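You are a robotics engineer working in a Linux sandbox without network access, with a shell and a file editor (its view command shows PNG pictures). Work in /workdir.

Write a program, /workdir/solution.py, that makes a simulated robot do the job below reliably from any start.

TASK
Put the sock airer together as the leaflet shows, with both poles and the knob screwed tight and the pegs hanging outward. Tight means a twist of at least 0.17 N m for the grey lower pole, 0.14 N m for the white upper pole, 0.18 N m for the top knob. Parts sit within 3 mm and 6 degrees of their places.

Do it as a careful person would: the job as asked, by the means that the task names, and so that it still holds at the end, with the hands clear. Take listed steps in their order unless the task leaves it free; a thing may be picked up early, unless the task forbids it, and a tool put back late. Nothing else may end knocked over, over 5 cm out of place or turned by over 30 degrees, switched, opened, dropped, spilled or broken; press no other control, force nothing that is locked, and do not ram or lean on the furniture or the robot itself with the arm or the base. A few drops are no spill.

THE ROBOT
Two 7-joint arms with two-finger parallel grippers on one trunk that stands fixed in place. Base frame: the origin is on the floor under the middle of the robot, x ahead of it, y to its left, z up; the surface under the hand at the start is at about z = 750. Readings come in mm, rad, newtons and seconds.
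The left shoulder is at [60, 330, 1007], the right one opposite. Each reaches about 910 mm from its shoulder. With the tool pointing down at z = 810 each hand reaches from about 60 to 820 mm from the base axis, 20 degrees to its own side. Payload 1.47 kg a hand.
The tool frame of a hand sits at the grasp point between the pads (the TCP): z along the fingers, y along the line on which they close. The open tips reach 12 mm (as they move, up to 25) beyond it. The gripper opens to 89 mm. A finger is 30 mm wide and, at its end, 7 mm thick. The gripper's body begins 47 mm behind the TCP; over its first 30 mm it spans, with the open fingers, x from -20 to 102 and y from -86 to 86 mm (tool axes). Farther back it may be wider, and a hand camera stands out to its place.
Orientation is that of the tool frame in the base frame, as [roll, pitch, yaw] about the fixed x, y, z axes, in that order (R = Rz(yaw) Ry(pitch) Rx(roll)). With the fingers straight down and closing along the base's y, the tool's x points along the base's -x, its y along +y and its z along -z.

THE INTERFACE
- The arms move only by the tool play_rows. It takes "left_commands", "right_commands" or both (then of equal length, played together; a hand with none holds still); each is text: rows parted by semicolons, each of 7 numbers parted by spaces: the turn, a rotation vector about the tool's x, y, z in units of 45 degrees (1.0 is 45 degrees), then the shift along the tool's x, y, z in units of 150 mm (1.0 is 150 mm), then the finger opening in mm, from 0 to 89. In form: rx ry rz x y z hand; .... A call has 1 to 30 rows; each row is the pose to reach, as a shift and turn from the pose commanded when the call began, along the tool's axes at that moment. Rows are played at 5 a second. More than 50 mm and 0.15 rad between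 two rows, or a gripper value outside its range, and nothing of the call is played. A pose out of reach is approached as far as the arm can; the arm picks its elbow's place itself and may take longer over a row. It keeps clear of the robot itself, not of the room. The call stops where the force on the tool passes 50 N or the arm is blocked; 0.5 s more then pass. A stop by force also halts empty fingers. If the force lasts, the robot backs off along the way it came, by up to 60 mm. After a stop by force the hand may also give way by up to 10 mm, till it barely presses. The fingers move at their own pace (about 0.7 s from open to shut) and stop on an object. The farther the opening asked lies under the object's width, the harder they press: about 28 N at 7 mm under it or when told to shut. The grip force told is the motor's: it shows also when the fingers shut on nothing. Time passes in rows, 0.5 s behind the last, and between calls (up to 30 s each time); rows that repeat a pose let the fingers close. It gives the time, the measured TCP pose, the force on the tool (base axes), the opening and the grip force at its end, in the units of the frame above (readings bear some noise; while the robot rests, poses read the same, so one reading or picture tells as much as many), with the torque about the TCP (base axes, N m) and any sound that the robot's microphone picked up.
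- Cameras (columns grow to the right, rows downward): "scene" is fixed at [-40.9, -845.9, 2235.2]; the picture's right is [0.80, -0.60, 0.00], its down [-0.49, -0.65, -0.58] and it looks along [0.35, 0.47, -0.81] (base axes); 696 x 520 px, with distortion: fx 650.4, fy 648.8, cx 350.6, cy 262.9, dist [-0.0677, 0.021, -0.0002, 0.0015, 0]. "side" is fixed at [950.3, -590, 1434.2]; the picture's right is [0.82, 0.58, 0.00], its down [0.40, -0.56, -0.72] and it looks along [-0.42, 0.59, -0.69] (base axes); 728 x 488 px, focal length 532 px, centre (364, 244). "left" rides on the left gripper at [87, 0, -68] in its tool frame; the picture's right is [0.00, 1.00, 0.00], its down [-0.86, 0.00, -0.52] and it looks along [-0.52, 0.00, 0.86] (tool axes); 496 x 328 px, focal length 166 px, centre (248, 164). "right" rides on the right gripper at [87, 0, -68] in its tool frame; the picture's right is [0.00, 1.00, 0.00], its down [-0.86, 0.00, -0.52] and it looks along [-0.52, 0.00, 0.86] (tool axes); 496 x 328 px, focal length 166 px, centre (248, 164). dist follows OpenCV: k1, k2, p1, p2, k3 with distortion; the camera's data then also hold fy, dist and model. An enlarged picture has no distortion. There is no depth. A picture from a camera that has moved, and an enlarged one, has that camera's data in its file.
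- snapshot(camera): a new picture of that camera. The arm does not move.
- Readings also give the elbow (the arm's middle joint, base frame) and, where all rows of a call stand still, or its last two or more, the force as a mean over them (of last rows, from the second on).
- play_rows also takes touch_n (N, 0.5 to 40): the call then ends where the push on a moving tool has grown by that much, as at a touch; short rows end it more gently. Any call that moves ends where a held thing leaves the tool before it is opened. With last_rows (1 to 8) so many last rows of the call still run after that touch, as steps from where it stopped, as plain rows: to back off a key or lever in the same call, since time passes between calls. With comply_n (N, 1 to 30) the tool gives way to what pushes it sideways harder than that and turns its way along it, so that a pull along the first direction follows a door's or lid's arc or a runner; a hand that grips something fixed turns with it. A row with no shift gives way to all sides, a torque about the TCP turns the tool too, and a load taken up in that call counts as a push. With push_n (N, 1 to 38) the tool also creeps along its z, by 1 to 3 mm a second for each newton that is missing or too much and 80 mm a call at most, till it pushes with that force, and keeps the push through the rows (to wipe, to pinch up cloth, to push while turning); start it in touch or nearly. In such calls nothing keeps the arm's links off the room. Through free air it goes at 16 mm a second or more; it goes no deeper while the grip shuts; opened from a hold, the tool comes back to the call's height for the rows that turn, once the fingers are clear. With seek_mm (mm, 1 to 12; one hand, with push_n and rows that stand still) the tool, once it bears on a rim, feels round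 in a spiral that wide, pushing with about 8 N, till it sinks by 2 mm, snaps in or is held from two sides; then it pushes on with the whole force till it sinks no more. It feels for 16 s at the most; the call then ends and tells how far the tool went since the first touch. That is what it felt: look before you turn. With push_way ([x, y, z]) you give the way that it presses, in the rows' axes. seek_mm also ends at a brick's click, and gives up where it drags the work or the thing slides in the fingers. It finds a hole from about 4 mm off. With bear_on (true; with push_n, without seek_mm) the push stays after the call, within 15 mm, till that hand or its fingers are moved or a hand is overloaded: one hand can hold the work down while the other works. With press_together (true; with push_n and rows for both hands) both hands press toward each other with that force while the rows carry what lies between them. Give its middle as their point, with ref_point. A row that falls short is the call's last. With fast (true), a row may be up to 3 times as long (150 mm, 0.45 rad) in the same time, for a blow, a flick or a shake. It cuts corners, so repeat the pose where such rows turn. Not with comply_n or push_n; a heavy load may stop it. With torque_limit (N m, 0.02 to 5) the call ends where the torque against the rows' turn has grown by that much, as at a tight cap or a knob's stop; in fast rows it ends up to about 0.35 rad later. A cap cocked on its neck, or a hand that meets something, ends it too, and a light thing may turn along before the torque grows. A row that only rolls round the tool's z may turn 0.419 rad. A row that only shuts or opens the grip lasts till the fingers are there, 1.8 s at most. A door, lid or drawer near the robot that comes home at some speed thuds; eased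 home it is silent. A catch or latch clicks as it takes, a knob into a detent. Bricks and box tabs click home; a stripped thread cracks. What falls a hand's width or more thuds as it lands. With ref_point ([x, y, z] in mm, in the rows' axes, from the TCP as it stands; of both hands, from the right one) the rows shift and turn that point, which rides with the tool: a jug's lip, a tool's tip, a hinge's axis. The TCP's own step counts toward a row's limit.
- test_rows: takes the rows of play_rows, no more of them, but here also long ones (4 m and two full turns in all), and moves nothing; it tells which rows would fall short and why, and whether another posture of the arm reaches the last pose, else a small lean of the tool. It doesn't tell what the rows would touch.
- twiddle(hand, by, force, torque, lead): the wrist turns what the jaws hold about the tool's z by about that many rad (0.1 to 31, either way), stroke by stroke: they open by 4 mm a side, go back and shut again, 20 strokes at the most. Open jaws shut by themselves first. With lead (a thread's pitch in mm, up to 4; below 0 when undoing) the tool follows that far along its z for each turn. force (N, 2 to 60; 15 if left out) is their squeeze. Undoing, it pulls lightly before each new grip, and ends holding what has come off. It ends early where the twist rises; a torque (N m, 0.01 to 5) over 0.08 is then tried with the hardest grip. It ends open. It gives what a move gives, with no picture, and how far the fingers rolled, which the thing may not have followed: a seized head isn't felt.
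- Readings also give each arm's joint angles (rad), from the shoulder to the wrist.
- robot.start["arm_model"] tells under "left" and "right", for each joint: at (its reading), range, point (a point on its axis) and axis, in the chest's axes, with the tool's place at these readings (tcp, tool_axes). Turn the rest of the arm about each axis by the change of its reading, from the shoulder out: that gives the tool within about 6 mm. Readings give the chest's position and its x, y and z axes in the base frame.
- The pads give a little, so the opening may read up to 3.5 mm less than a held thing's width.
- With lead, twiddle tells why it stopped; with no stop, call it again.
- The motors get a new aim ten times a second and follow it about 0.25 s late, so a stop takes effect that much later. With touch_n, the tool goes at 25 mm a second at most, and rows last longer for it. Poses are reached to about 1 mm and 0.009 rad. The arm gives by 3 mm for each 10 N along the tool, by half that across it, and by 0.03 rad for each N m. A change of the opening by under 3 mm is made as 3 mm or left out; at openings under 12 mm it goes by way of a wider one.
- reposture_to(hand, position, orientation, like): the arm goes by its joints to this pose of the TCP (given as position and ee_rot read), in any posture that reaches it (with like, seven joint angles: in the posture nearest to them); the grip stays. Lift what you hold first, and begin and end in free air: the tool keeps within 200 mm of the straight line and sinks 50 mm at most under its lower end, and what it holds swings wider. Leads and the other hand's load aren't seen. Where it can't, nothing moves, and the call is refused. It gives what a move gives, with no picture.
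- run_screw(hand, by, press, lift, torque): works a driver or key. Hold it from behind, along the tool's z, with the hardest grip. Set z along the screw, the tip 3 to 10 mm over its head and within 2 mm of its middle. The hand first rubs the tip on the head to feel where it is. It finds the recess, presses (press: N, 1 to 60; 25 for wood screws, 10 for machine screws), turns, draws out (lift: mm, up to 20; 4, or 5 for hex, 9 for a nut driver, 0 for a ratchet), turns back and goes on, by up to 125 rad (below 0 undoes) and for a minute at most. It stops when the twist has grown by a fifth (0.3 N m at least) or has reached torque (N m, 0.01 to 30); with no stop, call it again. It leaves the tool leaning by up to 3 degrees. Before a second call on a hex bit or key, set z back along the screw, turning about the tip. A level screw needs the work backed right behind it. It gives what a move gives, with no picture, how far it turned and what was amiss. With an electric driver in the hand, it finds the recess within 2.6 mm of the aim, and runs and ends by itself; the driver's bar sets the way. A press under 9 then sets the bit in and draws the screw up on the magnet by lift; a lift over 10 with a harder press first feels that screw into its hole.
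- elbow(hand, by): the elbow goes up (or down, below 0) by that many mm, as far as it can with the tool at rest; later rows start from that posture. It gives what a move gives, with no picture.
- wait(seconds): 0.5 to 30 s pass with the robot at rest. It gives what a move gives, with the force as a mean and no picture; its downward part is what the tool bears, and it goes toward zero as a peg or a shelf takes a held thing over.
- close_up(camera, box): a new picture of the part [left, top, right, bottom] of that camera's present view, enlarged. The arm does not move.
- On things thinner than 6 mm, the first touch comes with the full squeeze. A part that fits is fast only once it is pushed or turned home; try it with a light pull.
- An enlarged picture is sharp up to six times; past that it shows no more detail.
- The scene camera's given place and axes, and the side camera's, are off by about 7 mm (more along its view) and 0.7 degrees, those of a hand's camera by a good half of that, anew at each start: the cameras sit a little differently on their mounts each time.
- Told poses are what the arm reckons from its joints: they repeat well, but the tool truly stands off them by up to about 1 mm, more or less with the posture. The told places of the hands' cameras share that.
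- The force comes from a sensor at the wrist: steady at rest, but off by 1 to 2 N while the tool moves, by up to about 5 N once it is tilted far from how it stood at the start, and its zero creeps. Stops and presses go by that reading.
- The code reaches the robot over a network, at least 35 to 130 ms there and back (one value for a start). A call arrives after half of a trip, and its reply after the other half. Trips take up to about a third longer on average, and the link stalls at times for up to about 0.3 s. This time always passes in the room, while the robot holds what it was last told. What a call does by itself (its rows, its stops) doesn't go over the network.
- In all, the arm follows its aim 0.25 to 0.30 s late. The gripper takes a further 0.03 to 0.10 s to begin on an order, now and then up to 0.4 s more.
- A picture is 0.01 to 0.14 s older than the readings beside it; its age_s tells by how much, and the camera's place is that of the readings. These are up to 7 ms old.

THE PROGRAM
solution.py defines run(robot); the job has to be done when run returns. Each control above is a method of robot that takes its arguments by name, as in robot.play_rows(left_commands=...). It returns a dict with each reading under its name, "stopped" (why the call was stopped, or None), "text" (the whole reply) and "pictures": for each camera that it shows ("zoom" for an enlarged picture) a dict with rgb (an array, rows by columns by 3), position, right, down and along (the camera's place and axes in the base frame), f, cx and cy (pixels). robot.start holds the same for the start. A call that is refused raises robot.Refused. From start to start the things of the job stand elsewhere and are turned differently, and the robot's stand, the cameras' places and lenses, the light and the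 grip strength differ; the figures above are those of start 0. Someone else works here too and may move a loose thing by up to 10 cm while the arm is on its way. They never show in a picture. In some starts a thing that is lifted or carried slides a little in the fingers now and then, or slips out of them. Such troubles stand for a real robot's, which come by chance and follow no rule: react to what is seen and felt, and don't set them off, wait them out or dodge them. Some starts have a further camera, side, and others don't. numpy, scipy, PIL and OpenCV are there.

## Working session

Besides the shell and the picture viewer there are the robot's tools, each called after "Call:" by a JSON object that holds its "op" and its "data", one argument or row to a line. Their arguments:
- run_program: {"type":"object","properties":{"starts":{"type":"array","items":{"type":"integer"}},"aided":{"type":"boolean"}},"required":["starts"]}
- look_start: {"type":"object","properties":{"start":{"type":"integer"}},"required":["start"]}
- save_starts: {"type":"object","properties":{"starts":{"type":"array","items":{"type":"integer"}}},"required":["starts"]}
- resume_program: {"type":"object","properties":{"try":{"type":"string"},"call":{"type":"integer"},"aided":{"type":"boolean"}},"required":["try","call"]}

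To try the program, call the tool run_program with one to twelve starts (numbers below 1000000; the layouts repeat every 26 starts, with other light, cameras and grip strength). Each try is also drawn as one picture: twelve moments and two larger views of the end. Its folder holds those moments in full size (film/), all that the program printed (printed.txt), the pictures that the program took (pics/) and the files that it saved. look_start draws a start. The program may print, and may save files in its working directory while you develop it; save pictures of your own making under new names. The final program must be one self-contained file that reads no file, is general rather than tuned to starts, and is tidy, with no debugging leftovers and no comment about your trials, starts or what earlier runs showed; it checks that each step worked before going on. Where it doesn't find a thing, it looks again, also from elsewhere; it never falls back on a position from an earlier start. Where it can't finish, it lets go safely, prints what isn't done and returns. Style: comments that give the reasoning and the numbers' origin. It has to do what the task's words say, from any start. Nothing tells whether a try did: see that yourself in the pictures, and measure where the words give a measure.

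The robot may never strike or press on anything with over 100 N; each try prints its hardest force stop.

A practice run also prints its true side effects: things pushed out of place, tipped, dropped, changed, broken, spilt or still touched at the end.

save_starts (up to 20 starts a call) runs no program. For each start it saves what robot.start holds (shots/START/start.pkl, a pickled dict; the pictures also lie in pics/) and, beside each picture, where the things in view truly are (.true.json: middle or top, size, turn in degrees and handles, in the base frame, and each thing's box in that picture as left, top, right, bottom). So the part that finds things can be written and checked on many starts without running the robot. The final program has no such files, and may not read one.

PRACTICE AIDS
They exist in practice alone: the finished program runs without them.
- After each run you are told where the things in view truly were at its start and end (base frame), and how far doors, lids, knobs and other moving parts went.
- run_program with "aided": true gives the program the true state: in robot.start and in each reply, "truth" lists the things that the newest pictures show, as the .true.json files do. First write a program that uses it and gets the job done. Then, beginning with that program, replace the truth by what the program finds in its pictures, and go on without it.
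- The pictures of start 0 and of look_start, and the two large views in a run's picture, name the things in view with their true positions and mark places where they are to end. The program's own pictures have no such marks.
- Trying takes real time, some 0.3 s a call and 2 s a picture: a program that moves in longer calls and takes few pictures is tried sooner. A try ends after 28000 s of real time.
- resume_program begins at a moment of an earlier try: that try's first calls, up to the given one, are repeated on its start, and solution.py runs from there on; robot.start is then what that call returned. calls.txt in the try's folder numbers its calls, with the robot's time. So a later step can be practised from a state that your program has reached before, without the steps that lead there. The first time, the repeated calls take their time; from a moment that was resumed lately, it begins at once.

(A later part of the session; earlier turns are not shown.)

Call:
{"op": "run_program", "data": {
  "starts": [156,157,158,159,160,161,162,166,167,170,171,176]
}}

```text
start 156: the program ran to its end; ended at 1945 s after 1183 calls; force stops 0; side effects: none; picture: runs/019_start156/film.png
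truly, at the start (base frame, mm): airer foot middle [586.0, 25.0, 767.0], turned -131.0 degrees; drip dish middle [663.0, 355.0, 767.0], turned 90.0 degrees; slotted hub middle [525.0, 329.0, 772.0], turned 76.0 degrees; lock disc middle [408.0, 238.0, 765.0], turned 127.0 degrees; airer arm middle [450.0, -171.0, 781.0], turned -90.0 degrees; hanging peg middle [452.0, -368.0, 758.0], turned 163.0 degrees; airer arm middle [500.0, -171.0, 781.0], turned -90.0 degrees; hanging peg middle [480.0, -351.0, 764.0], turned 28.0 degrees; airer arm middle [550.0, -171.0, 781.0], turned -90.0 degrees; hanging peg middle [530.0, -270.0, 764.0], turned 93.0 degrees; airer arm middle [600.0, -171.0, 781.0], turned -90.0 degrees; hanging peg middle [598.0, -265.0, 764.0], turned 132.0 degrees; airer arm middle [650.0, -171.0, 781.0], turned -90.0 degrees; hanging peg middle [765.0, -290.0, 758.0], turned -93.0 degrees; airer arm middle [700.0, -171.0, 781.0], turned -90.0 degrees; hanging peg middle [749.0, -177.0, 763.0], turned -35.0 degrees
truly, at the end (base frame, mm): airer foot middle [466.0, 8.0, 767.0], turned -127.0 degrees; drip dish middle [466.0, 8.0, 775.0], turned -11.0 degrees; slotted hub middle [467.0, 8.0, 919.0], turned 39.0 degrees; lock disc middle [467.0, 8.0, 943.0], turned 83.0 degrees; airer arm middle [535.0, -17.0, 928.0], turned -21.0 degrees; hanging peg middle [565.0, 87.0, 923.0], turned 39.0 degrees; airer arm middle [455.0, 80.0, 929.0], turned 99.0 degrees; hanging peg middle [585.0, -36.0, 923.0], turned -21.0 degrees; airer arm middle [410.0, -38.0, 928.0], turned -141.0 degrees; hanging peg middle [487.0, -117.0, 923.0], turned -81.0 degrees; airer arm middle [399.0, 34.0, 928.0], turned 159.0 degrees; hanging peg middle [369.0, -72.0,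 923.0], turned -141.0 degrees; airer arm middle [523.0, 54.0, 928.0], turned 39.0 degrees; hanging peg middle [447.0, 133.0, 923.0], turned 99.0 degrees; airer arm middle [478.0, -64.0, 928.0], turned -81.0 degrees; hanging peg middle [348.0, 53.0, 923.0], turned 159.0 degrees
The airer is put together.

start 157: the program ran to its end; ended at 590 s after 375 calls; force stops 0; side effects: none; picture: runs/019_start157/film.png
truly, at the start (base frame, mm): airer foot middle [677.0, 2.0, 767.0], turned -16.0 degrees; drip dish middle [693.0, 289.0, 767.0], turned 161.0 degrees; slotted hub middle [470.0, 336.0, 772.0], turned -7.0 degrees; lock disc middle [479.0, 185.0, 766.0], turned 14.0 degrees; airer arm middle [455.0, -177.0, 781.0], turned -95.0 degrees; hanging peg middle [481.0, -379.0, 761.0], turned 146.0 degrees; airer arm middle [505.0, -181.0, 781.0], turned -95.0 degrees; hanging peg middle [552.0, -399.0, 756.0], turned 106.0 degrees; airer arm middle [555.0, -185.0, 781.0], turned -95.0 degrees; hanging peg middle [407.0, -250.0, 762.0], turned -98.0 degrees; airer arm middle [605.0, -189.0, 781.0], turned -95.0 degrees; hanging peg middle [608.0, -385.0, 761.0], turned 59.0 degrees; airer arm middle [655.0, -194.0, 781.0], turned -95.0 degrees; hanging peg middle [740.0, -262.0, 762.0], turned -46.0 degrees; airer arm middle [701.0, -197.0, 781.0], turned -102.0 degrees; hanging peg middle [774.0, -181.0, 758.0], turned 179.0 degrees
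truly, at the end (base frame, mm): airer foot middle [677.0, 2.0, 767.0], turned -16.0 degrees; drip dish middle [681.0, 307.0, 767.0], turned 160.0 degrees; slotted hub middle [458.0, 359.0, 772.0], turned -9.0 degrees; lock disc middle [465.0, 208.0, 766.0], turned 13.0 degrees; airer arm middle [455.0, -177.0, 781.0], turned -95.0 degrees; hanging peg middle [481.0, -379.0, 761.0], turned 146.0 degrees; airer arm middle [505.0, -181.0, 781.0], turned -95.0 degrees; hanging peg middle [552.0, -399.0, 756.0], turned 106.0 degrees; airer arm middle [555.0, -185.0, 781.0], turned -95.0 degrees; hanging peg middle [407.0, -250.0, 762.0], turned -98.0 degrees; airer arm middle [605.0, -189.0, 781.0], turned -95.0 degrees; hanging peg middle [608.0, -385.0, 761.0], turned 59.0 degrees; airer arm middle [655.0, -194.0, 781.0], turned -95.0 degrees; hanging peg middle [740.0, -262.0, 762.0], turned -46.0 degrees; airer arm middle [701.0, -197.0, 781.0], turned -102.0 degrees; hanging peg middle [774.0, -181.0, 758.0], turned 179.0 degrees
Not done: the dish is nowhere to be seen. Still to fit: 1 x dish, 1 x grey pole, 1 x white pole, 1 x hub, 6 x arm, 1 x lock disc, 1 x knob, 6 x peg. The threads have not had their last check.

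start 158: the program ran to its end; ended at 1945 s after 1207 calls; force stops 0; side effects: none; picture: runs/019_start158/film.png
truly, at the start (base frame, mm): airer foot middle [676.0, -104.0, 767.0], turned 168.0 degrees; drip dish middle [751.0, 222.0, 767.0], turned 172.0 degrees; slotted hub middle [545.0, 260.0, 772.0], turned 5.0 degrees; lock disc middle [472.0, 137.0, 766.0], turned 42.0 degrees; airer arm middle [491.0, -324.0, 781.0], turned -89.0 degrees; hanging peg middle [524.0, -448.0, 792.0], turned -100.0 degrees; airer arm middle [541.0, -323.0, 781.0], turned -89.0 degrees; hanging peg middle [589.0, -507.0, 763.0], turned -64.0 degrees; airer arm middle [591.0, -322.0, 781.0], turned -89.0 degrees; hanging peg middle [484.0, -542.0, 756.0], turned 72.0 degrees; airer arm middle [641.0, -321.0, 781.0], turned -89.0 degrees; hanging peg middle [461.0, -418.0, 764.0], turned 95.0 degrees; airer arm middle [691.0, -319.0, 781.0], turned -89.0 degrees; hanging peg middle [839.0, -362.0, 758.0], turned -59.0 degrees; airer arm middle [741.0, -318.0, 781.0], turned -89.0 degrees; hanging peg middle [829.0, -284.0, 758.0], turned 136.0 degrees
truly, at the end (base frame, mm): airer foot middle [507.0, -72.0, 767.0], turned 167.0 degrees; drip dish middle [507.0, -73.0, 775.0], turned 93.0 degrees; slotted hub middle [507.0, -73.0, 919.0], turned -24.0 degrees; lock disc middle [507.0, -73.0, 943.0], turned 19.0 degrees; airer arm middle [574.0, -102.0, 928.0], turned -24.0 degrees; hanging peg middle [520.0, -199.0, 923.0], turned -84.0 degrees; airer arm middle [500.0, 0.0, 928.0], turned 96.0 degrees; hanging peg middle [495.0, 53.0, 923.0], turned 96.0 degrees; airer arm middle [448.0, -115.0, 928.0], turned -144.0 degrees; hanging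 peg middle [623.0, -125.0, 923.0], turned -24.0 degrees; airer arm middle [567.0, -30.0, 929.0], turned 36.0 degrees; hanging peg middle [405.0, -147.0, 923.0], turned -144.0 degrees; airer arm middle [515.0, -145.0, 928.0], turned -84.0 degrees; hanging peg middle [610.0, 1.0, 923.0], turned 36.0 degrees; airer arm middle [441.0, -43.0, 928.0], turned 156.0 degrees; hanging peg middle [392.0, -21.0, 923.0], turned 156.0 degrees
The airer is put together.

start 159: the program ran to its end; ended at 2335 s after 1417 calls; force stops 0; side effects: none; picture: runs/019_start159/film.png
truly, at the start (base frame, mm): airer foot middle [647.0, -78.0, 767.0], turned 115.0 degrees; drip dish middle [663.0, 255.0, 767.0], turned 90.0 degrees; slotted hub middle [498.0, 336.0, 771.0], turned -163.0 degrees; lock disc middle [458.0, 226.0, 766.0], turned 178.0 degrees; airer arm middle [442.0, -272.0, 781.0], turned -90.0 degrees; hanging peg middle [435.0, -434.0, 764.0], turned 41.0 degrees; airer arm middle [492.0, -272.0, 781.0], turned -90.0 degrees; hanging peg middle [512.0, -454.0, 763.0], turned -61.0 degrees; airer arm middle [542.0, -273.0, 781.0], turned -90.0 degrees; hanging peg middle [417.0, -378.0, 761.0], turned 3.0 degrees; airer arm middle [592.0, -273.0, 781.0], turned -90.0 degrees; hanging peg middle [665.0, -490.0, 756.0], turned 59.0 degrees; airer arm middle [642.0, -273.0, 781.0], turned -90.0 degrees; hanging peg middle [768.0, -394.0, 758.0], turned -142.0 degrees; airer arm middle [692.0, -273.0, 781.0], turned -90.0 degrees; hanging peg middle [732.0, -254.0, 762.0], turned 176.0 degrees
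truly, at the end (base frame, mm): airer foot middle [458.0, -76.0, 767.0], turned 124.0 degrees; drip dish middle [458.0, -75.0, 775.0], turned -11.0 degrees; slotted hub middle [458.0, -75.0, 919.0], turned 143.0 degrees; lock disc middle [458.0, -76.0, 943.0], turned 143.0 degrees; airer arm middle [516.0, -119.0, 928.0], turned -37.0 degrees; hanging peg middle [357.0, 1.0, 923.0], turned 143.0 degrees; airer arm middle [467.0, -3.0, 929.0], turned 83.0 degrees; hanging peg middle [575.0, -26.0, 923.0], turned 23.0 degrees; airer arm middle [525.0, -47.0, 928.0], turned 23.0 degrees; hanging peg middle [443.0, -201.0, 923.0], turned -97.0 degrees; airer arm middle [391.0, -104.0, 928.0], turned -157.0 degrees; hanging peg middle [559.0, -151.0, 923.0], turned -37.0 degrees; airer arm middle [450.0, -148.0, 928.0], turned -97.0 degrees; hanging peg middle [474.0, 50.0, 923.0], turned 83.0 degrees; airer arm middle [400.0, -31.0, 929.0], turned 143.0 degrees; hanging peg middle [342.0, -125.0, 923.0], turned -157.0 degrees
The airer is put together.

start 160: the program ran to its end; ended at 2029 s after 1282 calls; force stops 0; side effects: none; picture: runs/019_start160/film.png
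truly, at the start (base frame, mm): airer foot middle [615.0, -81.0, 767.0], turned 30.0 degrees; drip dish middle [654.0, 276.0, 767.0], turned 89.0 degrees; slotted hub middle [470.0, 298.0, 772.0], turned 28.0 degrees; lock disc middle [537.0, 192.0, 766.0], turned 87.0 degrees; airer arm middle [450.0, -271.0, 781.0], turned -90.0 degrees; hanging peg middle [618.0, -373.0, 764.0], turned 114.0 degrees; airer arm middle [500.0, -271.0, 781.0], turned -90.0 degrees; hanging peg middle [451.0, -483.0, 758.0], turned 3.0 degrees; airer arm middle [550.0, -271.0, 781.0], turned -90.0 degrees; hanging peg middle [700.0, -454.0, 764.0], turned -160.0 degrees; airer arm middle [600.0, -271.0, 781.0], turned -90.0 degrees; hanging peg middle [523.0, -355.0, 764.0], turned -85.0 degrees; airer arm middle [650.0, -271.0, 781.0], turned -90.0 degrees; hanging peg middle [776.0, -321.0, 756.0], turned 34.0 degrees; airer arm middle [700.0, -271.0, 781.0], turned -90.0 degrees; hanging peg middle [728.0, -403.0, 763.0], turned 23.0 degrees
truly, at the end (base frame, mm): airer foot middle [467.0, -69.0, 767.0], turned 34.0 degrees; drip dish middle [467.0, -69.0, 775.0], turned -14.0 degrees; slotted hub middle [467.0, -69.0, 919.0], turned 2.0 degrees; lock disc middle [467.0, -69.0, 943.0], turned 73.0 degrees; airer arm middle [501.0, -4.0, 929.0], turned 62.0 degrees; hanging peg middle [525.0, 44.0, 923.0], turned 62.0 degrees; airer arm middle [506.0, -130.0, 928.0], turned -57.0 degrees; hanging peg middle [536.0, -175.0, 923.0], turned -57.0 degrees; airer arm middle [429.0, -7.0, 929.0], turned 122.0 degrees; hanging peg middle [593.0, -63.0, 923.0], turned 2.0 degrees; airer arm middle [434.0, -134.0, 928.0], turned -118.0 degrees; hanging peg middle [341.0, -74.0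, 923.0], turned -178.0 degrees; airer arm middle [540.0, -66.0, 929.0], turned 2.0 degrees; hanging peg middle [409.0, -181.0, 923.0], turned -118.0 degrees; airer arm middle [394.0, -72.0, 928.0], turned -178.0 degrees; hanging peg middle [401.0, 39.0, 923.0], turned 122.0 degrees
The airer is put together.

start 161: the program ran to its end; ended at 2011 s after 1205 calls; force stops 0; side effects: none; picture: runs/019_start161/film.png
truly, at the start (base frame, mm): airer foot middle [655.0, -63.0, 767.0], turned 163.0 degrees; drip dish middle [748.0, 272.0, 766.0], turned -107.0 degrees; slotted hub middle [460.0, 285.0, 772.0], turned -28.0 degrees; lock disc middle [433.0, 103.0, 766.0], turned -144.0 degrees; airer arm middle [444.0, -257.0, 781.0], turned -87.0 degrees; hanging peg middle [559.0, -434.0, 764.0], turned -158.0 degrees; airer arm middle [494.0, -255.0, 781.0], turned -87.0 degrees; hanging peg middle [410.0, -367.0, 762.0], turned 176.0 degrees; airer arm middle [544.0, -253.0, 781.0], turned -87.0 degrees; hanging peg middle [550.0, -334.0, 764.0], turned -50.0 degrees; airer arm middle [594.0, -250.0, 781.0], turned -87.0 degrees; hanging peg middle [603.0, -403.0, 764.0], turned -112.0 degrees; airer arm middle [644.0, -248.0, 781.0], turned -87.0 degrees; hanging peg middle [790.0, -308.0, 758.0], turned -151.0 degrees; airer arm middle [694.0, -245.0, 781.0], turned -87.0 degrees; hanging peg middle [722.0, -335.0, 764.0], turned -125.0 degrees
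truly, at the end (base frame, mm): airer foot middle [460.0, -103.0, 767.0], turned 153.0 degrees; drip dish middle [459.0, -104.0, 775.0], turned -167.0 degrees; slotted hub middle [460.0, -103.0, 919.0], turned -51.0 degrees; lock disc middle [459.0, -104.0, 943.0], turned -164.0 degrees; airer arm middle [532.0, -92.0, 928.0], turned 9.0 degrees; hanging peg middle [381.0, -5.0, 923.0], turned 129.0 degrees; airer arm middle [414.0, -47.0, 929.0], turned 129.0 degrees; hanging peg middle [335.0, -123.0, 923.0], turned -171.0 degrees; airer arm middle [506.0, -160.0, 928.0], turned -51.0 degrees; hanging peg middle [415.0, -222.0, 923.0], turned -111.0 degrees; airer arm middle [388.0, -115.0, 929.0], turned -171.0 degrees; hanging peg middle [585.0, -84.0, 923.0], turned 9.0 degrees; airer arm middle [486.0, -35.0, 929.0], turned 69.0 degrees; hanging peg middle [540.0, -201.0, 923.0], turned -51.0 degrees; airer arm middle [434.0, -171.0, 928.0], turned -111.0 degrees; hanging peg middle [506.0, 15.0, 923.0], turned 69.0 degrees
The airer is put together.

start 162: the program ran to its end; ended at 2076 s after 1311 calls; force stops 0; side effects: none; picture: runs/019_start162/film.png
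truly, at the start (base frame, mm): airer foot middle [709.0, -50.0, 767.0], turned 13.0 degrees; drip dish middle [713.0, 255.0, 767.0], turned 90.0 degrees; slotted hub middle [538.0, 264.0, 772.0], turned 82.0 degrees; lock disc middle [515.0, 160.0, 766.0], turned 90.0 degrees; airer arm middle [498.0, -264.0, 781.0], turned -95.0 degrees; hanging peg middle [434.0, -379.0, 758.0], turned 45.0 degrees; airer arm middle [550.0, -271.0, 781.0], turned -90.0 degrees; hanging peg middle [497.0, -354.0, 764.0], turned 18.0 degrees; airer arm middle [600.0, -271.0, 781.0], turned -90.0 degrees; hanging peg middle [593.0, -449.0, 763.0], turned -57.0 degrees; airer arm middle [650.0, -271.0, 781.0], turned -90.0 degrees; hanging peg middle [674.0, -471.0, 758.0], turned -10.0 degrees; airer arm middle [700.0, -267.0, 781.0], turned -90.0 degrees; hanging peg middle [801.0, -364.0, 760.0], turned -11.0 degrees; airer arm middle [750.0, -271.0, 781.0], turned -90.0 degrees; hanging peg middle [723.0, -357.0, 764.0], turned 162.0 degrees
truly, at the end (base frame, mm): airer foot middle [515.0, -50.0, 767.0], turned 21.0 degrees; drip dish middle [516.0, -49.0, 775.0], turned -9.0 degrees; slotted hub middle [515.0, -50.0, 919.0], turned 40.0 degrees; lock disc middle [515.0, -50.0, 943.0], turned 67.0 degrees; airer arm middle [584.0, -75.0, 928.0], turned -20.0 degrees; hanging peg middle [397.0, -6.0, 923.0], turned 160.0 degrees; airer arm middle [503.0, 22.0, 929.0], turned 100.0 degrees; hanging peg middle [536.0, -175.0, 923.0], turned -80.0 degrees; airer arm middle [459.0, -97.0, 928.0], turned -140.0 degrees; hanging peg middle [613.0, 31.0, 923.0], turned 40.0 degrees; airer arm middle [571.0, -3.0, 928.0], turned 40.0 degrees; hanging peg middle [634.0, -94.0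, 923.0], turned -20.0 degrees; airer arm middle [528.0, -122.0, 928.0], turned -80.0 degrees; hanging peg middle [494.0, 75.0, 923.0], turned 100.0 degrees; airer arm middle [447.0, -25.0, 928.0], turned 160.0 degrees; hanging peg middle [418.0, -131.0, 923.0], turned -140.0 degrees
The airer is put together.

start 166: the program ran to its end; ended at 1908 s after 1136 calls; force stops 0; side effects: none; picture: runs/019_start166/film.png
truly, at the start (base frame, mm): airer foot middle [556.0, 1.0, 767.0], turned 98.0 degrees; drip dish middle [593.0, 320.0, 767.0], turned 92.0 degrees; slotted hub middle [470.0, 321.0, 772.0], turned 92.0 degrees; lock disc middle [385.0, 150.0, 766.0], turned 165.0 degrees; airer arm middle [402.0, -228.0, 781.0], turned -90.0 degrees; hanging peg middle [604.0, -406.0, 763.0], turned -63.0 degrees; airer arm middle [452.0, -228.0, 781.0], turned -90.0 degrees; hanging peg middle [417.0, -407.0, 762.0], turned 18.0 degrees; airer arm middle [502.0, -228.0, 781.0], turned -90.0 degrees; hanging peg middle [508.0, -395.0, 764.0], turned 74.0 degrees; airer arm middle [552.0, -228.0, 781.0], turned -90.0 degrees; hanging peg middle [408.0, -319.0, 764.0], turned 136.0 degrees; airer arm middle [602.0, -228.0, 781.0], turned -90.0 degrees; hanging peg middle [705.0, -303.0, 762.0], turned -36.0 degrees; airer arm middle [652.0, -228.0, 781.0], turned -90.0 degrees; hanging peg middle [753.0, -302.0, 758.0], turned 129.0 degrees
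truly, at the end (base frame, mm): airer foot middle [420.0, -59.0, 767.0], turned 97.0 degrees; drip dish middle [420.0, -59.0, 775.0], turned -29.0 degrees; slotted hub middle [420.0, -59.0, 919.0], turned 63.0 degrees; lock disc middle [420.0, -59.0, 943.0], turned 144.0 degrees; airer arm middle [492.0, -55.0, 928.0], turned 3.0 degrees; hanging peg middle [350.0, 46.0, 923.0], turned 123.0 degrees; airer arm middle [380.0, 2.0, 929.0], turned 123.0 degrees; hanging peg middle [489.0, -165.0, 923.0], turned -57.0 degrees; airer arm middle [460.0, -120.0, 929.0], turned -57.0 degrees; hanging peg middle [293.0, -66.0, 923.0], turned -177.0 degrees; airer arm middle [387.0, -124.0, 929.0], turned -117.0 degrees; hanging peg middle [363.0, -172.0, 923.0], turned -117.0 degrees; airer arm middle [453.0, 6.0, 929.0], turned 63.0 degrees; hanging peg middle [477.0, 53.0, 923.0], turned 63.0 degrees; airer arm middle [347.0, -63.0, 929.0], turned -177.0 degrees; hanging peg middle [546.0, -52.0, 923.0], turned 3.0 degrees
The airer is put together.

start 167: the program ran to its end; ended at 2015 s after 1269 calls; force stops 0; side effects: none; picture: runs/019_start167/film.png
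truly, at the start (base frame, mm): airer foot middle [638.0, -13.0, 767.0], turned -40.0 degrees; drip dish middle [700.0, 343.0, 767.0], turned -177.0 degrees; slotted hub middle [439.0, 257.0, 772.0], turned 5.0 degrees; lock disc middle [470.0, 149.0, 766.0], turned -170.0 degrees; airer arm middle [450.0, -221.0, 781.0], turned -90.0 degrees; hanging peg middle [432.0, -413.0, 763.0], turned -126.0 degrees; airer arm middle [500.0, -221.0, 781.0], turned -90.0 degrees; hanging peg middle [549.0, -434.0, 758.0], turned 126.0 degrees; airer arm middle [550.0, -221.0, 781.0], turned -90.0 degrees; hanging peg middle [429.0, -364.0, 764.0], turned -79.0 degrees; airer arm middle [600.0, -221.0, 781.0], turned -90.0 degrees; hanging peg middle [581.0, -377.0, 764.0], turned 50.0 degrees; airer arm middle [650.0, -221.0, 781.0], turned -90.0 degrees; hanging peg middle [750.0, -315.0, 758.0], turned -155.0 degrees; airer arm middle [700.0, -221.0, 781.0], turned -90.0 degrees; hanging peg middle [778.0, -276.0, 758.0], turned -54.0 degrees
truly, at the end (base frame, mm): airer foot middle [466.0, -61.0, 767.0], turned -33.0 degrees; drip dish middle [466.0, -61.0, 775.0], turned 103.0 degrees; slotted hub middle [465.0, -61.0, 919.0], turned -26.0 degrees; lock disc middle [466.0, -61.0, 943.0], turned 160.0 degrees; airer arm middle [531.0, -92.0, 928.0], turned -26.0 degrees; hanging peg middle [351.0, -5.0, 923.0], turned 154.0 degrees; airer arm middle [460.0, 12.0, 929.0], turned 94.0 degrees; hanging peg middle [456.0, 65.0, 923.0], turned 94.0 degrees; airer arm middle [405.0, -101.0, 928.0], turned -146.0 degrees; hanging peg middle [473.0, -187.0, 923.0], turned -86.0 degrees; airer arm middle [525.0, -20.0, 928.0], turned 34.0 degrees; hanging peg middle [361.0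, -132.0, 923.0], turned -146.0 degrees; airer arm middle [470.0, -133.0, 928.0], turned -86.0 degrees; hanging peg middle [579.0, -116.0, 923.0], turned -26.0 degrees; airer arm middle [400.0, -29.0, 929.0], turned 154.0 degrees; hanging peg middle [570.0, 11.0, 923.0], turned 34.0 degrees
The airer is put together.

start 170: the program ran to its end; ended at 1369 s after 814 calls; force stops 0; side effects: none; picture: runs/019_start170/film.png
truly, at the start (base frame, mm): airer foot middle [655.0, -42.0, 767.0], turned -53.0 degrees; drip dish middle [758.0, 287.0, 765.0], turned 46.0 degrees; slotted hub middle [442.0, 283.0, 772.0], turned -46.0 degrees; lock disc middle [465.0, 160.0, 766.0], turned 90.0 degrees; airer arm middle [450.0, -271.0, 781.0], turned -90.0 degrees; hanging peg middle [451.0, -443.0, 764.0], turned 74.0 degrees; airer arm middle [500.0, -271.0, 781.0], turned -90.0 degrees; hanging peg middle [389.0, -195.0, 756.0], turned -27.0 degrees; airer arm middle [550.0, -271.0, 781.0], turned -90.0 degrees; hanging peg middle [647.0, -440.0, 764.0], turned -15.0 degrees; airer arm middle [600.0, -271.0, 781.0], turned -90.0 degrees; hanging peg middle [409.0, -269.0, 762.0], turned 153.0 degrees; airer arm middle [650.0, -271.0, 781.0], turned -90.0 degrees; hanging peg middle [773.0, -294.0, 758.0], turned -158.0 degrees; airer arm middle [700.0, -271.0, 781.0], turned -90.0 degrees; hanging peg middle [773.0, -394.0, 758.0], turned -117.0 degrees
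truly, at the end (base frame, mm): airer foot middle [536.0, -84.0, 767.0], turned -51.0 degrees; drip dish middle [536.0, -84.0, 775.0], turned -15.0 degrees; slotted hub middle [442.0, 283.0, 772.0], turned -46.0 degrees; lock disc middle [465.0, 160.0, 766.0], turned 90.0 degrees; airer arm middle [450.0, -271.0, 781.0], turned -90.0 degrees; hanging peg middle [451.0, -443.0, 764.0], turned 74.0 degrees; airer arm middle [500.0, -271.0, 781.0], turned -90.0 degrees; hanging peg middle [389.0, -195.0, 756.0], turned -27.0 degrees; airer arm middle [550.0, -271.0, 781.0], turned -90.0 degrees; hanging peg middle [647.0, -440.0, 764.0], turned -15.0 degrees; airer arm middle [600.0, -271.0, 781.0], turned -90.0 degrees; hanging peg middle [409.0, -269.0, 762.0], turned 153.0 degrees; airer arm middle [650.0, -271.0, 781.0], turned -90.0 degrees; hanging peg middle [773.0, -294.0, 758.0], turned -158.0 degrees; airer arm middle [700.0, -271.0, 781.0], turned -90.0 degrees; hanging peg middle [773.0, -394.0, 758.0], turned -117.0 degrees
Not done: the grey pole does not go down. Still to fit: 1 x grey pole, 1 x white pole, 1 x hub, 6 x arm, 1 x lock disc, 1 x knob, 6 x peg. The threads have not had their last check.

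start 171: the program ran to its end; ended at 1957 s after 1231 calls; force stops 0; side effects: none; picture: runs/019_start171/film.png
truly, at the start (base frame, mm): airer foot middle [655.0, 86.0, 767.0], turned 76.0 degrees; drip dish middle [718.0, 420.0, 767.0], turned 30.0 degrees; slotted hub middle [572.0, 477.0, 772.0], turned -93.0 degrees; lock disc middle [416.0, 319.0, 766.0], turned 87.0 degrees; airer arm middle [450.0, -121.0, 781.0], turned -90.0 degrees; hanging peg middle [601.0, -276.0, 764.0], turned -5.0 degrees; airer arm middle [500.0, -121.0, 781.0], turned -90.0 degrees; hanging peg middle [589.0, -225.0, 790.0], turned 81.0 degrees; airer arm middle [550.0, -121.0, 781.0], turned -90.0 degrees; hanging peg middle [574.0, -305.0, 771.0], turned -168.0 degrees; airer arm middle [600.0, -121.0, 781.0], turned -90.0 degrees; hanging peg middle [501.0, -325.0, 758.0], turned -173.0 degrees; airer arm middle [650.0, -121.0, 781.0], turned -90.0 degrees; hanging peg middle [737.0, -201.0, 763.0], turned 2.0 degrees; airer arm middle [700.0, -121.0, 781.0], turned -90.0 degrees; hanging peg middle [791.0, -236.0, 758.0], turned -114.0 degrees
truly, at the end (base frame, mm): airer foot middle [467.0, 35.0, 767.0], turned 67.0 degrees; drip dish middle [467.0, 35.0, 775.0], turned -51.0 degrees; slotted hub middle [467.0, 35.0, 919.0], turned -147.0 degrees; lock disc middle [466.0, 35.0, 943.0], turned 37.0 degrees; airer arm middle [528.0, 74.0, 929.0], turned 33.0 degrees; hanging peg middle [361.0, -34.0, 923.0], turned -147.0 degrees; airer arm middle [402.0, 68.0, 928.0], turned 153.0 degrees; hanging peg middle [473.0, -91.0, 923.0], turned -87.0 degrees; airer arm middle [532.0, 2.0, 929.0], turned -27.0 degrees; hanging peg middle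 [579.0, -23.0, 923.0], turned -27.0 degrees; airer arm middle [471.0, -38.0, 928.0], turned -87.0 degrees; hanging peg middle [573.0, 103.0, 923.0], turned 33.0 degrees; airer arm middle [464.0, 108.0, 928.0], turned 92.0 degrees; hanging peg middle [354.0, 93.0, 923.0], turned 153.0 degrees; airer arm middle [406.0, -4.0, 928.0], turned -147.0 degrees; hanging peg middle [462.0, 161.0, 923.0], turned 92.0 degrees
The airer is put together.

start 176: the program ran to its end; ended at 2040 s after 1296 calls; force stops 0; side effects: none; picture: runs/019_start176/film.png
truly, at the start (base frame, mm): airer foot middle [684.0, -52.0, 767.0], turned 79.0 degrees; drip dish middle [853.0, 286.0, 765.0], turned 116.0 degrees; slotted hub middle [559.0, 265.0, 772.0], turned 126.0 degrees; lock disc middle [564.0, 96.0, 766.0], turned -81.0 degrees; airer arm middle [550.0, -271.0, 781.0], turned -90.0 degrees; hanging peg middle [549.0, -488.0, 756.0], turned 122.0 degrees; airer arm middle [600.0, -271.0, 781.0], turned -90.0 degrees; hanging peg middle [595.0, -351.0, 764.0], turned -112.0 degrees; airer arm middle [650.0, -271.0, 781.0], turned -90.0 degrees; hanging peg middle [693.0, -477.0, 758.0], turned -11.0 degrees; airer arm middle [700.0, -271.0, 781.0], turned -90.0 degrees; hanging peg middle [752.0, -495.0, 756.0], turned -46.0 degrees; airer arm middle [750.0, -271.0, 781.0], turned -90.0 degrees; hanging peg middle [750.0, -396.0, 792.0], turned -90.0 degrees; airer arm middle [800.0, -271.0, 781.0], turned -90.0 degrees; hanging peg middle [803.0, -423.0, 764.0], turned 80.0 degrees
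truly, at the end (base frame, mm): airer foot middle [567.0, -114.0, 767.0], turned 75.0 degrees; drip dish middle [566.0, -114.0, 775.0], turned 99.0 degrees; slotted hub middle [567.0, -114.0, 919.0], turned -57.0 degrees; lock disc middle [566.0, -114.0, 943.0], turned 112.0 degrees; airer arm middle [639.0, -111.0, 929.0], turned 3.0 degrees; hanging peg middle [440.0, -120.0, 923.0], turned -178.0 degrees; airer arm middle [528.0, -52.0, 929.0], turned 122.0 degrees; hanging peg middle [508.0, -226.0, 923.0], turned -118.0 degrees; airer arm middle [606.0, -175.0, 928.0], turned -57.0 degrees; hanging peg middle [499.0, -7.0, 923.0], turned 122.0 degrees; airer arm middle [494.0, -117.0, 929.0], turned -177.0 degrees; hanging peg middle [693.0, -109.0, 923.0], turned 2.0 degrees; airer arm middle [600.0, -49.0, 929.0], turned 63.0 degrees; hanging peg middle [634.0, -221.0, 923.0], turned -57.0 degrees; airer arm middle [533.0, -179.0, 928.0], turned -118.0 degrees; hanging peg middle [625.0, -2.0, 923.0], turned 63.0 degrees
The airer is put together.
```

```bash
cd /workdir; N=50 W=200 ./rng 019_start157 0 400 | cut -c1-200 | grep -v "found <arm\|found <peg"; echo; N=36 W=200 ./rng 019_start170 150 330 | grep -v "found <arm\|found <peg"; for s in 156 158 159 160 161 162 166 167 171 176; do grep -h "TROUBLE\|refused" runs/019_start$s/log.txt | cut -c1-110 | sed "s/^/$s /"; done
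```

```text
16 p4 <leaflet [823.8 90. 750.] tilt0.0 yaw-4.6 q0.31> <board [651.6 471.7 750.] tilt0.0 yaw14.1 q0.17> <rack [566.4 237.8 750.1] tilt0.0 yaw-0.8 q0.33>
87 p28 calibrated 22 <foot [693.4 306.2 750.3] tilt0.0 yaw-0.0 q0.33> [0.81, 0.78, 0.78, 0.7, 0.37, 0.61] T([-5.19 4.34 0.31] [0.6 0.8 -0.1]) T([3.47 -3.02 2.] [-0.3 -0.4 -0.4])
122 p46 <leaflet [828.2 50. 749.9] tilt0.0 yaw-1.6 q0.56> <board [567.8 460.4 750.] tilt0.0 yaw5.1 q0.17> <rack [568.8 232.3 750.4] tilt0.0 yaw0.1 q0.27>
122 p46 found <dish [693.6 286.5 789.9] tilt172.3 yaw0.1 q0.71>
122 p46 found <hub [470.7 332.3 758.3] tilt0.5 yaw-7.8 q0.94>
122 p46 found <lock disc [480. 181.7 765.4] tilt177.0 yaw-0.0 q0.88>
122 p46 found <knob [547.3 371.3 758.8] tilt2.9 yaw0.3 q0.86>
122 p46 found <grey pole [746.7 151.5 750.1] tilt0.3 yaw0.0 q0.87>
168 p67 found <lock disc [474.6 181.8 758.7] tilt1.2 yaw0.0 q0.77>
177 p70 === SAVED survey
177 p70 DRAW [0. 0. 0.]
177 p70 === SAVED dish1
193 p79 found <dish [700.5 282.3 777.3] tilt178.7 yaw0.4 q0.51>
219 p91 found <dish [677.8 314.7 779.4] tilt176.8 yaw-3.3 q0.64>
253 p103 found <dish [687.6 303.3 779.1] tilt177.2 yaw6.7 q0.61>
282 p115 found <dish [678.7 314.5 779.6] tilt176.9 yaw0.5 q0.68>
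375 p136 END

151 p51 found <grey pole [814.1 163.3 762.2] tilt90.5 yaw-75.6 q0.81>
151 p51 === SAVED survey
151 p51 DRAW [-120.68 -40. 0.07]
159 p52 airer True T([655.08 -42.24 750.12] [0. 0. 0.]) 0 [0.95]
171 p55 airer True T([535.58 -84.27 750.23] [0. 0. 0.]) 0 [0.98]
171 p55 DRAW [0. 0. 0.]
171 p55 === SAVED dish1
171 p55 PICK left <dish [756.3 287.6 756.2] tilt6.5 yaw0.5 q0.87> w 3 cost 0 True T([729.09 233.02 790.58] [-162.2 43.8 3.9]) 27
177 p56 hover 0.91 [0.9 -0.07 -0.57]
188 p58 held 0.75 1 T([0.16 -0.05 -4.31] [-0.6 0.4 -0.7])
188 p58 FIT left dish [0. 0. 16.] T([472.7 -84.98 802.09] [-119.3 119.4 -15.3])
201 p61 airer True T([535.64 -84.08 750.15] [0. 0. 0.]) 0 [0.85]
201 p61 lined up 3 0.93 T([2.76 0.46 -3.45] [-2.8 -2.1 120.]) base 0.84 T([0.01 0. 0.02] [-0. -0. 0.]) 750.20
205 p61 proud [0.5 -0.14 -0.23] [0. -0.2 2.1]
212 p63 airer True T([535.76 -83.29 750.] [0. 0. 0.]) 0 [0.88]
212 p63 INSPECT <dish [536.3 -83.4 765.6] tilt0.1 yaw-60.0 q0.87> 2 T([0.35 0.44 -0.41] [-0. 0.2 -0.]) z 15.6
212 p63 === SAVED grey1
212 p63 PICK left <grey pole [814.1 163.3 762.2] tilt90.5 yaw-75.6 q0.81> w 24 cost 1.83 False T([797.82 163.13 784.2] [168.1 23.9 32.2]) 32
217 p64 hover 0.82 [-0.93 -0.47 -0.35]
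224 p65 held 0.80 1 T([0.5 -0.14 0.06] [-0. -0.4 0.])
224 p65 PASS left grey pole to w 24 T([0. 0. 67.02] [0. 180. 0.]) True T([569.28 -117.11 1029.18] [36.6 -29. 0.7])
235 p67 passing 0.86 T([-0.18 -0.18 -0.06] [-0.4 -0.2 0.])
243 p68 held 0.73 1 T([-0.14 -0.15 -0.02] [-0.1 -0.1 -0.])
243 p68 FIT right grey pole [0. 0. 20.] T([535.53 -83.37 837.03] [177.1 31.2 0.2])
265 p71 airer True T([536.4 -83.76 749.64] [0. 0. 0.1]) 0 [0.77, 0.91]
265 p71 lined up 3 0.90 T([0.64 -0.03 -0.35] [0.1 -1. 0.]) base 0.77 T([-0.3 0.22 0.13] [-0. -0. 0.]) 749.68
268 p71 proud [0.7 0.83 27.22] [-0.3 0.5 0.3]
269 p71 proud after seek [0.4 3.63 26.02]
270 p71 TROUBLE the grey pole does not go down
273 p72 held 0.74 1 T([0.13 0.06 0.28] [0. 0.2 -0.])
273 p72 FIT right grey pole [0. 0. 20.] T([536.03 -84.52 836.76] [-177. -31.3 -1.2])
288 p75 airer True T([536.23 -83.9 749.59] [0. 0. -0.1]) 0 [0.7, 0.92]
288 p75 lined up 3 0.86 T([2.43 -0.21 0.83] [-0.4 -2.6 -0.]) base 0.72 T([-0.34 0.28 0.04] [-0. -0.1 -0.]) 749.72
291 p75 proud [2.16 0.09 27.01] [-0.4 0.5 0.3]
292 p75 proud after seek [3.56 0.99 26.91]
293 p75 TROUBLE the grey pole does not go down
156 [341 639 71 p86] TROUBLE the hub is not where it was
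156 [921 1592 128 p191] TROUBLE the peg does not go down
158 [716 1148 225 p153] refused [ 148.82 -334.8   871.28] [ 0.48 -0.32 -0.01  2.83  0.38  1.54 -0.31] [ 0.85 -0.24
158 [760 1205 228 p160] refused [ 106.51 -358.92  980.23] [ 0.65 -0.23  0.36  2.77 -0.88  1.91  2.78] [-0.08 -0.35
158 [764 1214 228 p160] refused [ 145.28 -211.87 1009.46] [-0.07 -0.35  0.66  2.72 -0.35  2.    2.75] [-0.83 -0.47
159 [403 732 203 p100] refused [ 146.26 -284.15  926.49] [ 1.44 -0.63 -0.52  2.76 -0.78  1.72 -2.59] [ 0.8  -0.48 
159 [546 930 213 p123] TROUBLE the right hand was stopped on its way: stopped (right hand): the held thing left th
159 [588 1030 270 p131] TROUBLE the arm cannot be fitted as it is held
159 [618 1102 314 p139] TROUBLE the right hand was stopped on its way: stopped (right hand): the held thing left t
159 [885 1476 371 p193] refused [ 140.28 -204.42 1050.33] [-1.73 -0.76  0.77  2.62  1.14  2.62  2.74] [-1.02 -0.66
159 [889 1486 372 p193] refused [  55.39 -303.19 1022.27] [-0.47 -0.55  0.07  2.71  0.69  2.26  3.02] [-0.31 -0.57
159 [893 1489 372 p193] refused [ 137.03 -397.28 1019.91] [-0.47 -0.55  0.07  2.71  0.69  2.26  3.02] [ 0.4  -0.47
159 [943 1553 375 p200] refused [ 136.35 -397.87 1022.63] [ 0.98 -0.4   0.28  2.81 -0.94  1.99  2.56] [ 0.32 -0.49
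159 [947 1562 375 p200] refused [  55.47 -302.66 1023.37] [-0.15 -0.79  0.99  2.81 -0.44  1.9   2.21] [-0.38 -0.59
159 [951 1566 375 p200] refused [ 141.32 -204.47 1050.13] [-0.23 -0.79  1.01  2.78 -0.39  1.93  2.2 ] [-1.08 -0.69
160 [377 690 197 p92] refused [ 132.45 -298.73  983.53] [ 1.75 -0.81 -0.54  2.67 -0.81  2.12 -2.7 ] [ 1.   -0.5  -
160 [984 1642 244 p205] TROUBLE the peg does not go down
160 [1001 1660 246 p209] TROUBLE the peg does not go down
160 [1016 1676 248 p213] TROUBLE the peg does not go down
160 [1035 1696 250 p217] TROUBLE the peg does not go down
160 [1138 1823 261 p237] TROUBLE there is no getting at the peg
160 [1153 1846 264 p240] TROUBLE there is no getting at the peg
160 [1168 1871 267 p243] TROUBLE there is no getting at the peg
161 [848 1506 115 p175] TROUBLE the fingers shut to 0.0 mm at the peg
162 [885 1509 123 p175] TROUBLE the peg does not go down
166 [914 1589 135 p196] refused [ 483.15 -170.1  1006.52] [0.56 0.15 0.18 1.45 0.4  1.08 2.2 ] [ 0.87  0.72  0.   
167 [1167 1873 272 p227] TROUBLE there is no getting at the peg
171 [718 1134 226 p162] refused [ 199.95 -197.17  917.03] [-1.23 -0.69  0.74  2.82  1.44  2.22  2.86] [-0.66 -0.71
171 [772 1213 231 p172] refused [ 199.21 -196.46  916.87] [-1.22 -0.69  0.73  2.83  1.45  2.22  2.87] [-0.65 -0.71
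171 [930 1571 247 p201] TROUBLE the peg is not where it was
171 [1031 1700 255 p221] TROUBLE the peg does not go down
171 [1049 1718 257 p225] TROUBLE the peg does not go down
176 [1108 1770 149 p217] refused [ 681.11 -207.6  1154.32] [-0.33  0.38 -0.02  0.81  1.02  1.74 -0.3 ] [ 0.01  0.5
176 [1112 1781 149 p217] refused [ 680.15 -106.98 1006.65] [-0.02  0.56  0.05  0.84  0.47  1.63 -1.57] [ 0.35  0.7
176 [1154 1843 153 p224] TROUBLE there is no getting at the peg
176 [1169 1869 156 p227] TROUBLE there is no getting at the peg
```

View /workdir/runs/019_start157/film.png

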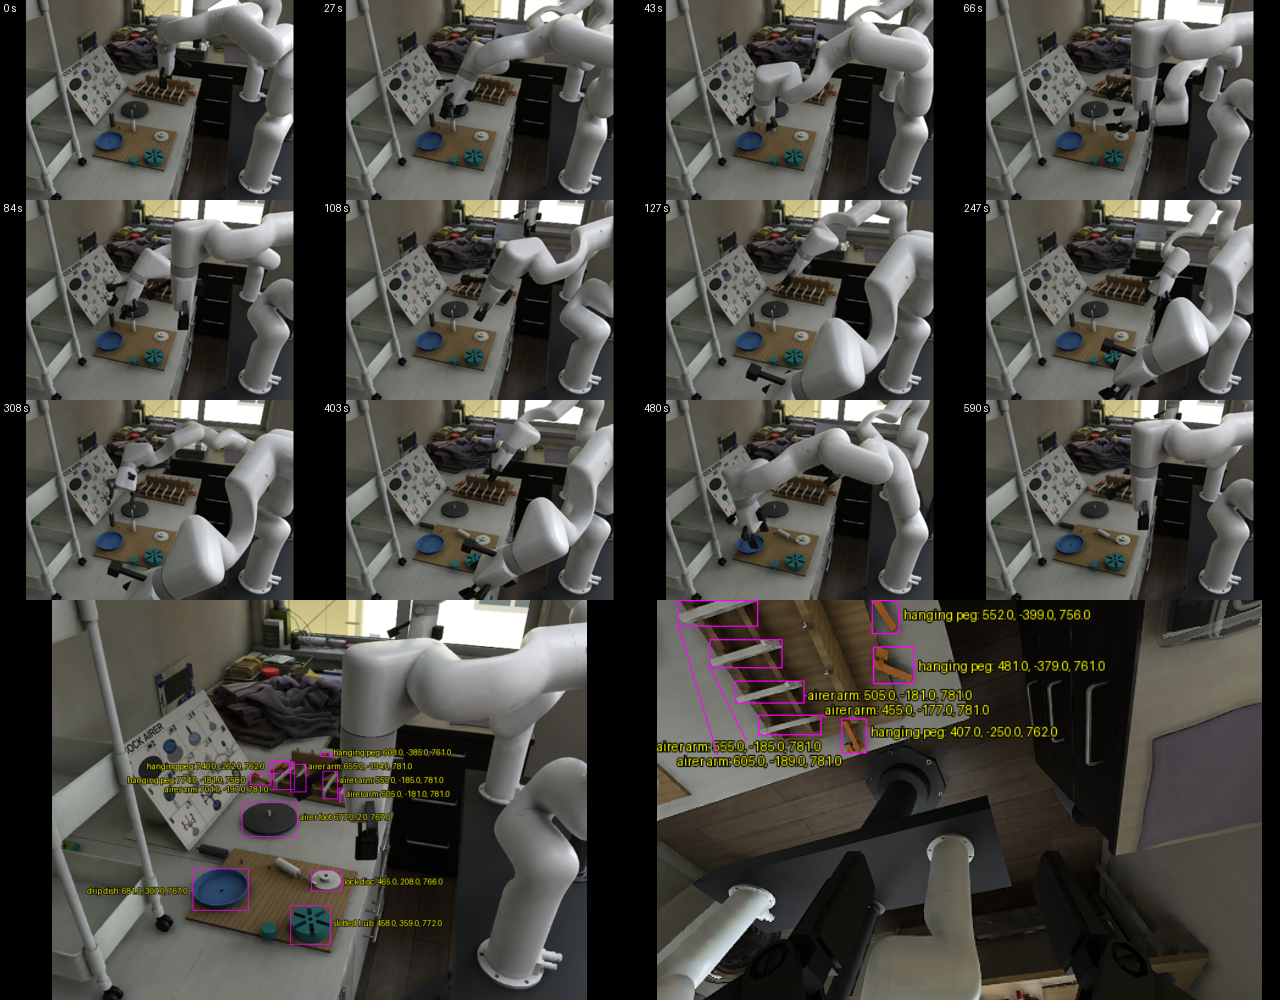

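```bash
cd /workdir && ./sv 019_start157 1- 3- && cp pics/a.png pics/b.png; N=20 W=200 ./rng 019_start170 0 151 | grep -v "found <arm\|found <peg"; ./sv 019_start170 48:52 49:52 50:52 63 64 66; awk '/ \. [lr] /{ if (match($0,/F \[[^]]*\]/)) { s=substr($0,RSTART+3,RLENGTH-4); n=split(s,a," "); f=sqrt(a[1]^2+a[2]^2+a[3]^2); if (f>3.2 || /heard/) print } }' runs/019_start157/log.txt | sed -E 's/ +/ /g' | cut -c1-200 | head
```

```text
17 p4 <leaflet [820.2 -82.6 750.3] tilt0.0 yaw2.2 q0.62> <board [578. 204.3 751.2] tilt0.0 yaw0.1 q0.82> <rack [569. -272.6 750.5] tilt0.0 yaw0.0 q0.89>
102 p30 calibrated 24 <foot [654.9 -41.5 749.9] tilt0.0 yaw0.0 q0.95> [0.9, 0.88, 0.88, 0.86, 0.88, 0.83] T([-0.81 4.8 3.18] [0. -0.1 -0.3]) T([-0.42 -4.39 3.54] [0. -0.1 0.])
141 p48 <leaflet [813.4 -81.4 751.8] tilt0.0 yaw4.4 q0.99> <board [575. 205.7 749.1] tilt0.0 yaw0.2 q0.80> <rack [574.2 -271.1 749.2] tilt0.0 yaw0.0 q0.89>
141 p48 found <dish [756.3 287.6 756.2] tilt6.5 yaw0.5 q0.87>
141 p48 found <hub [441.9 283.2 758.1] tilt0.2 yaw14.6 q0.92>
141 p48 found <lock disc [464.9 160.5 758.2] tilt0.3 yaw-0.1 q0.89>
141 p48 found <knob [476.3 93.7 758.7] tilt2.5 yaw0.0 q0.89>
141 p48 found <grey pole [746.4 145.4 762.3] tilt90.5 yaw104.4 q0.85>
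141 p48 found <white pole [619.6 130.5 758.1] tilt0.2 yaw-0.0 q0.91>
```

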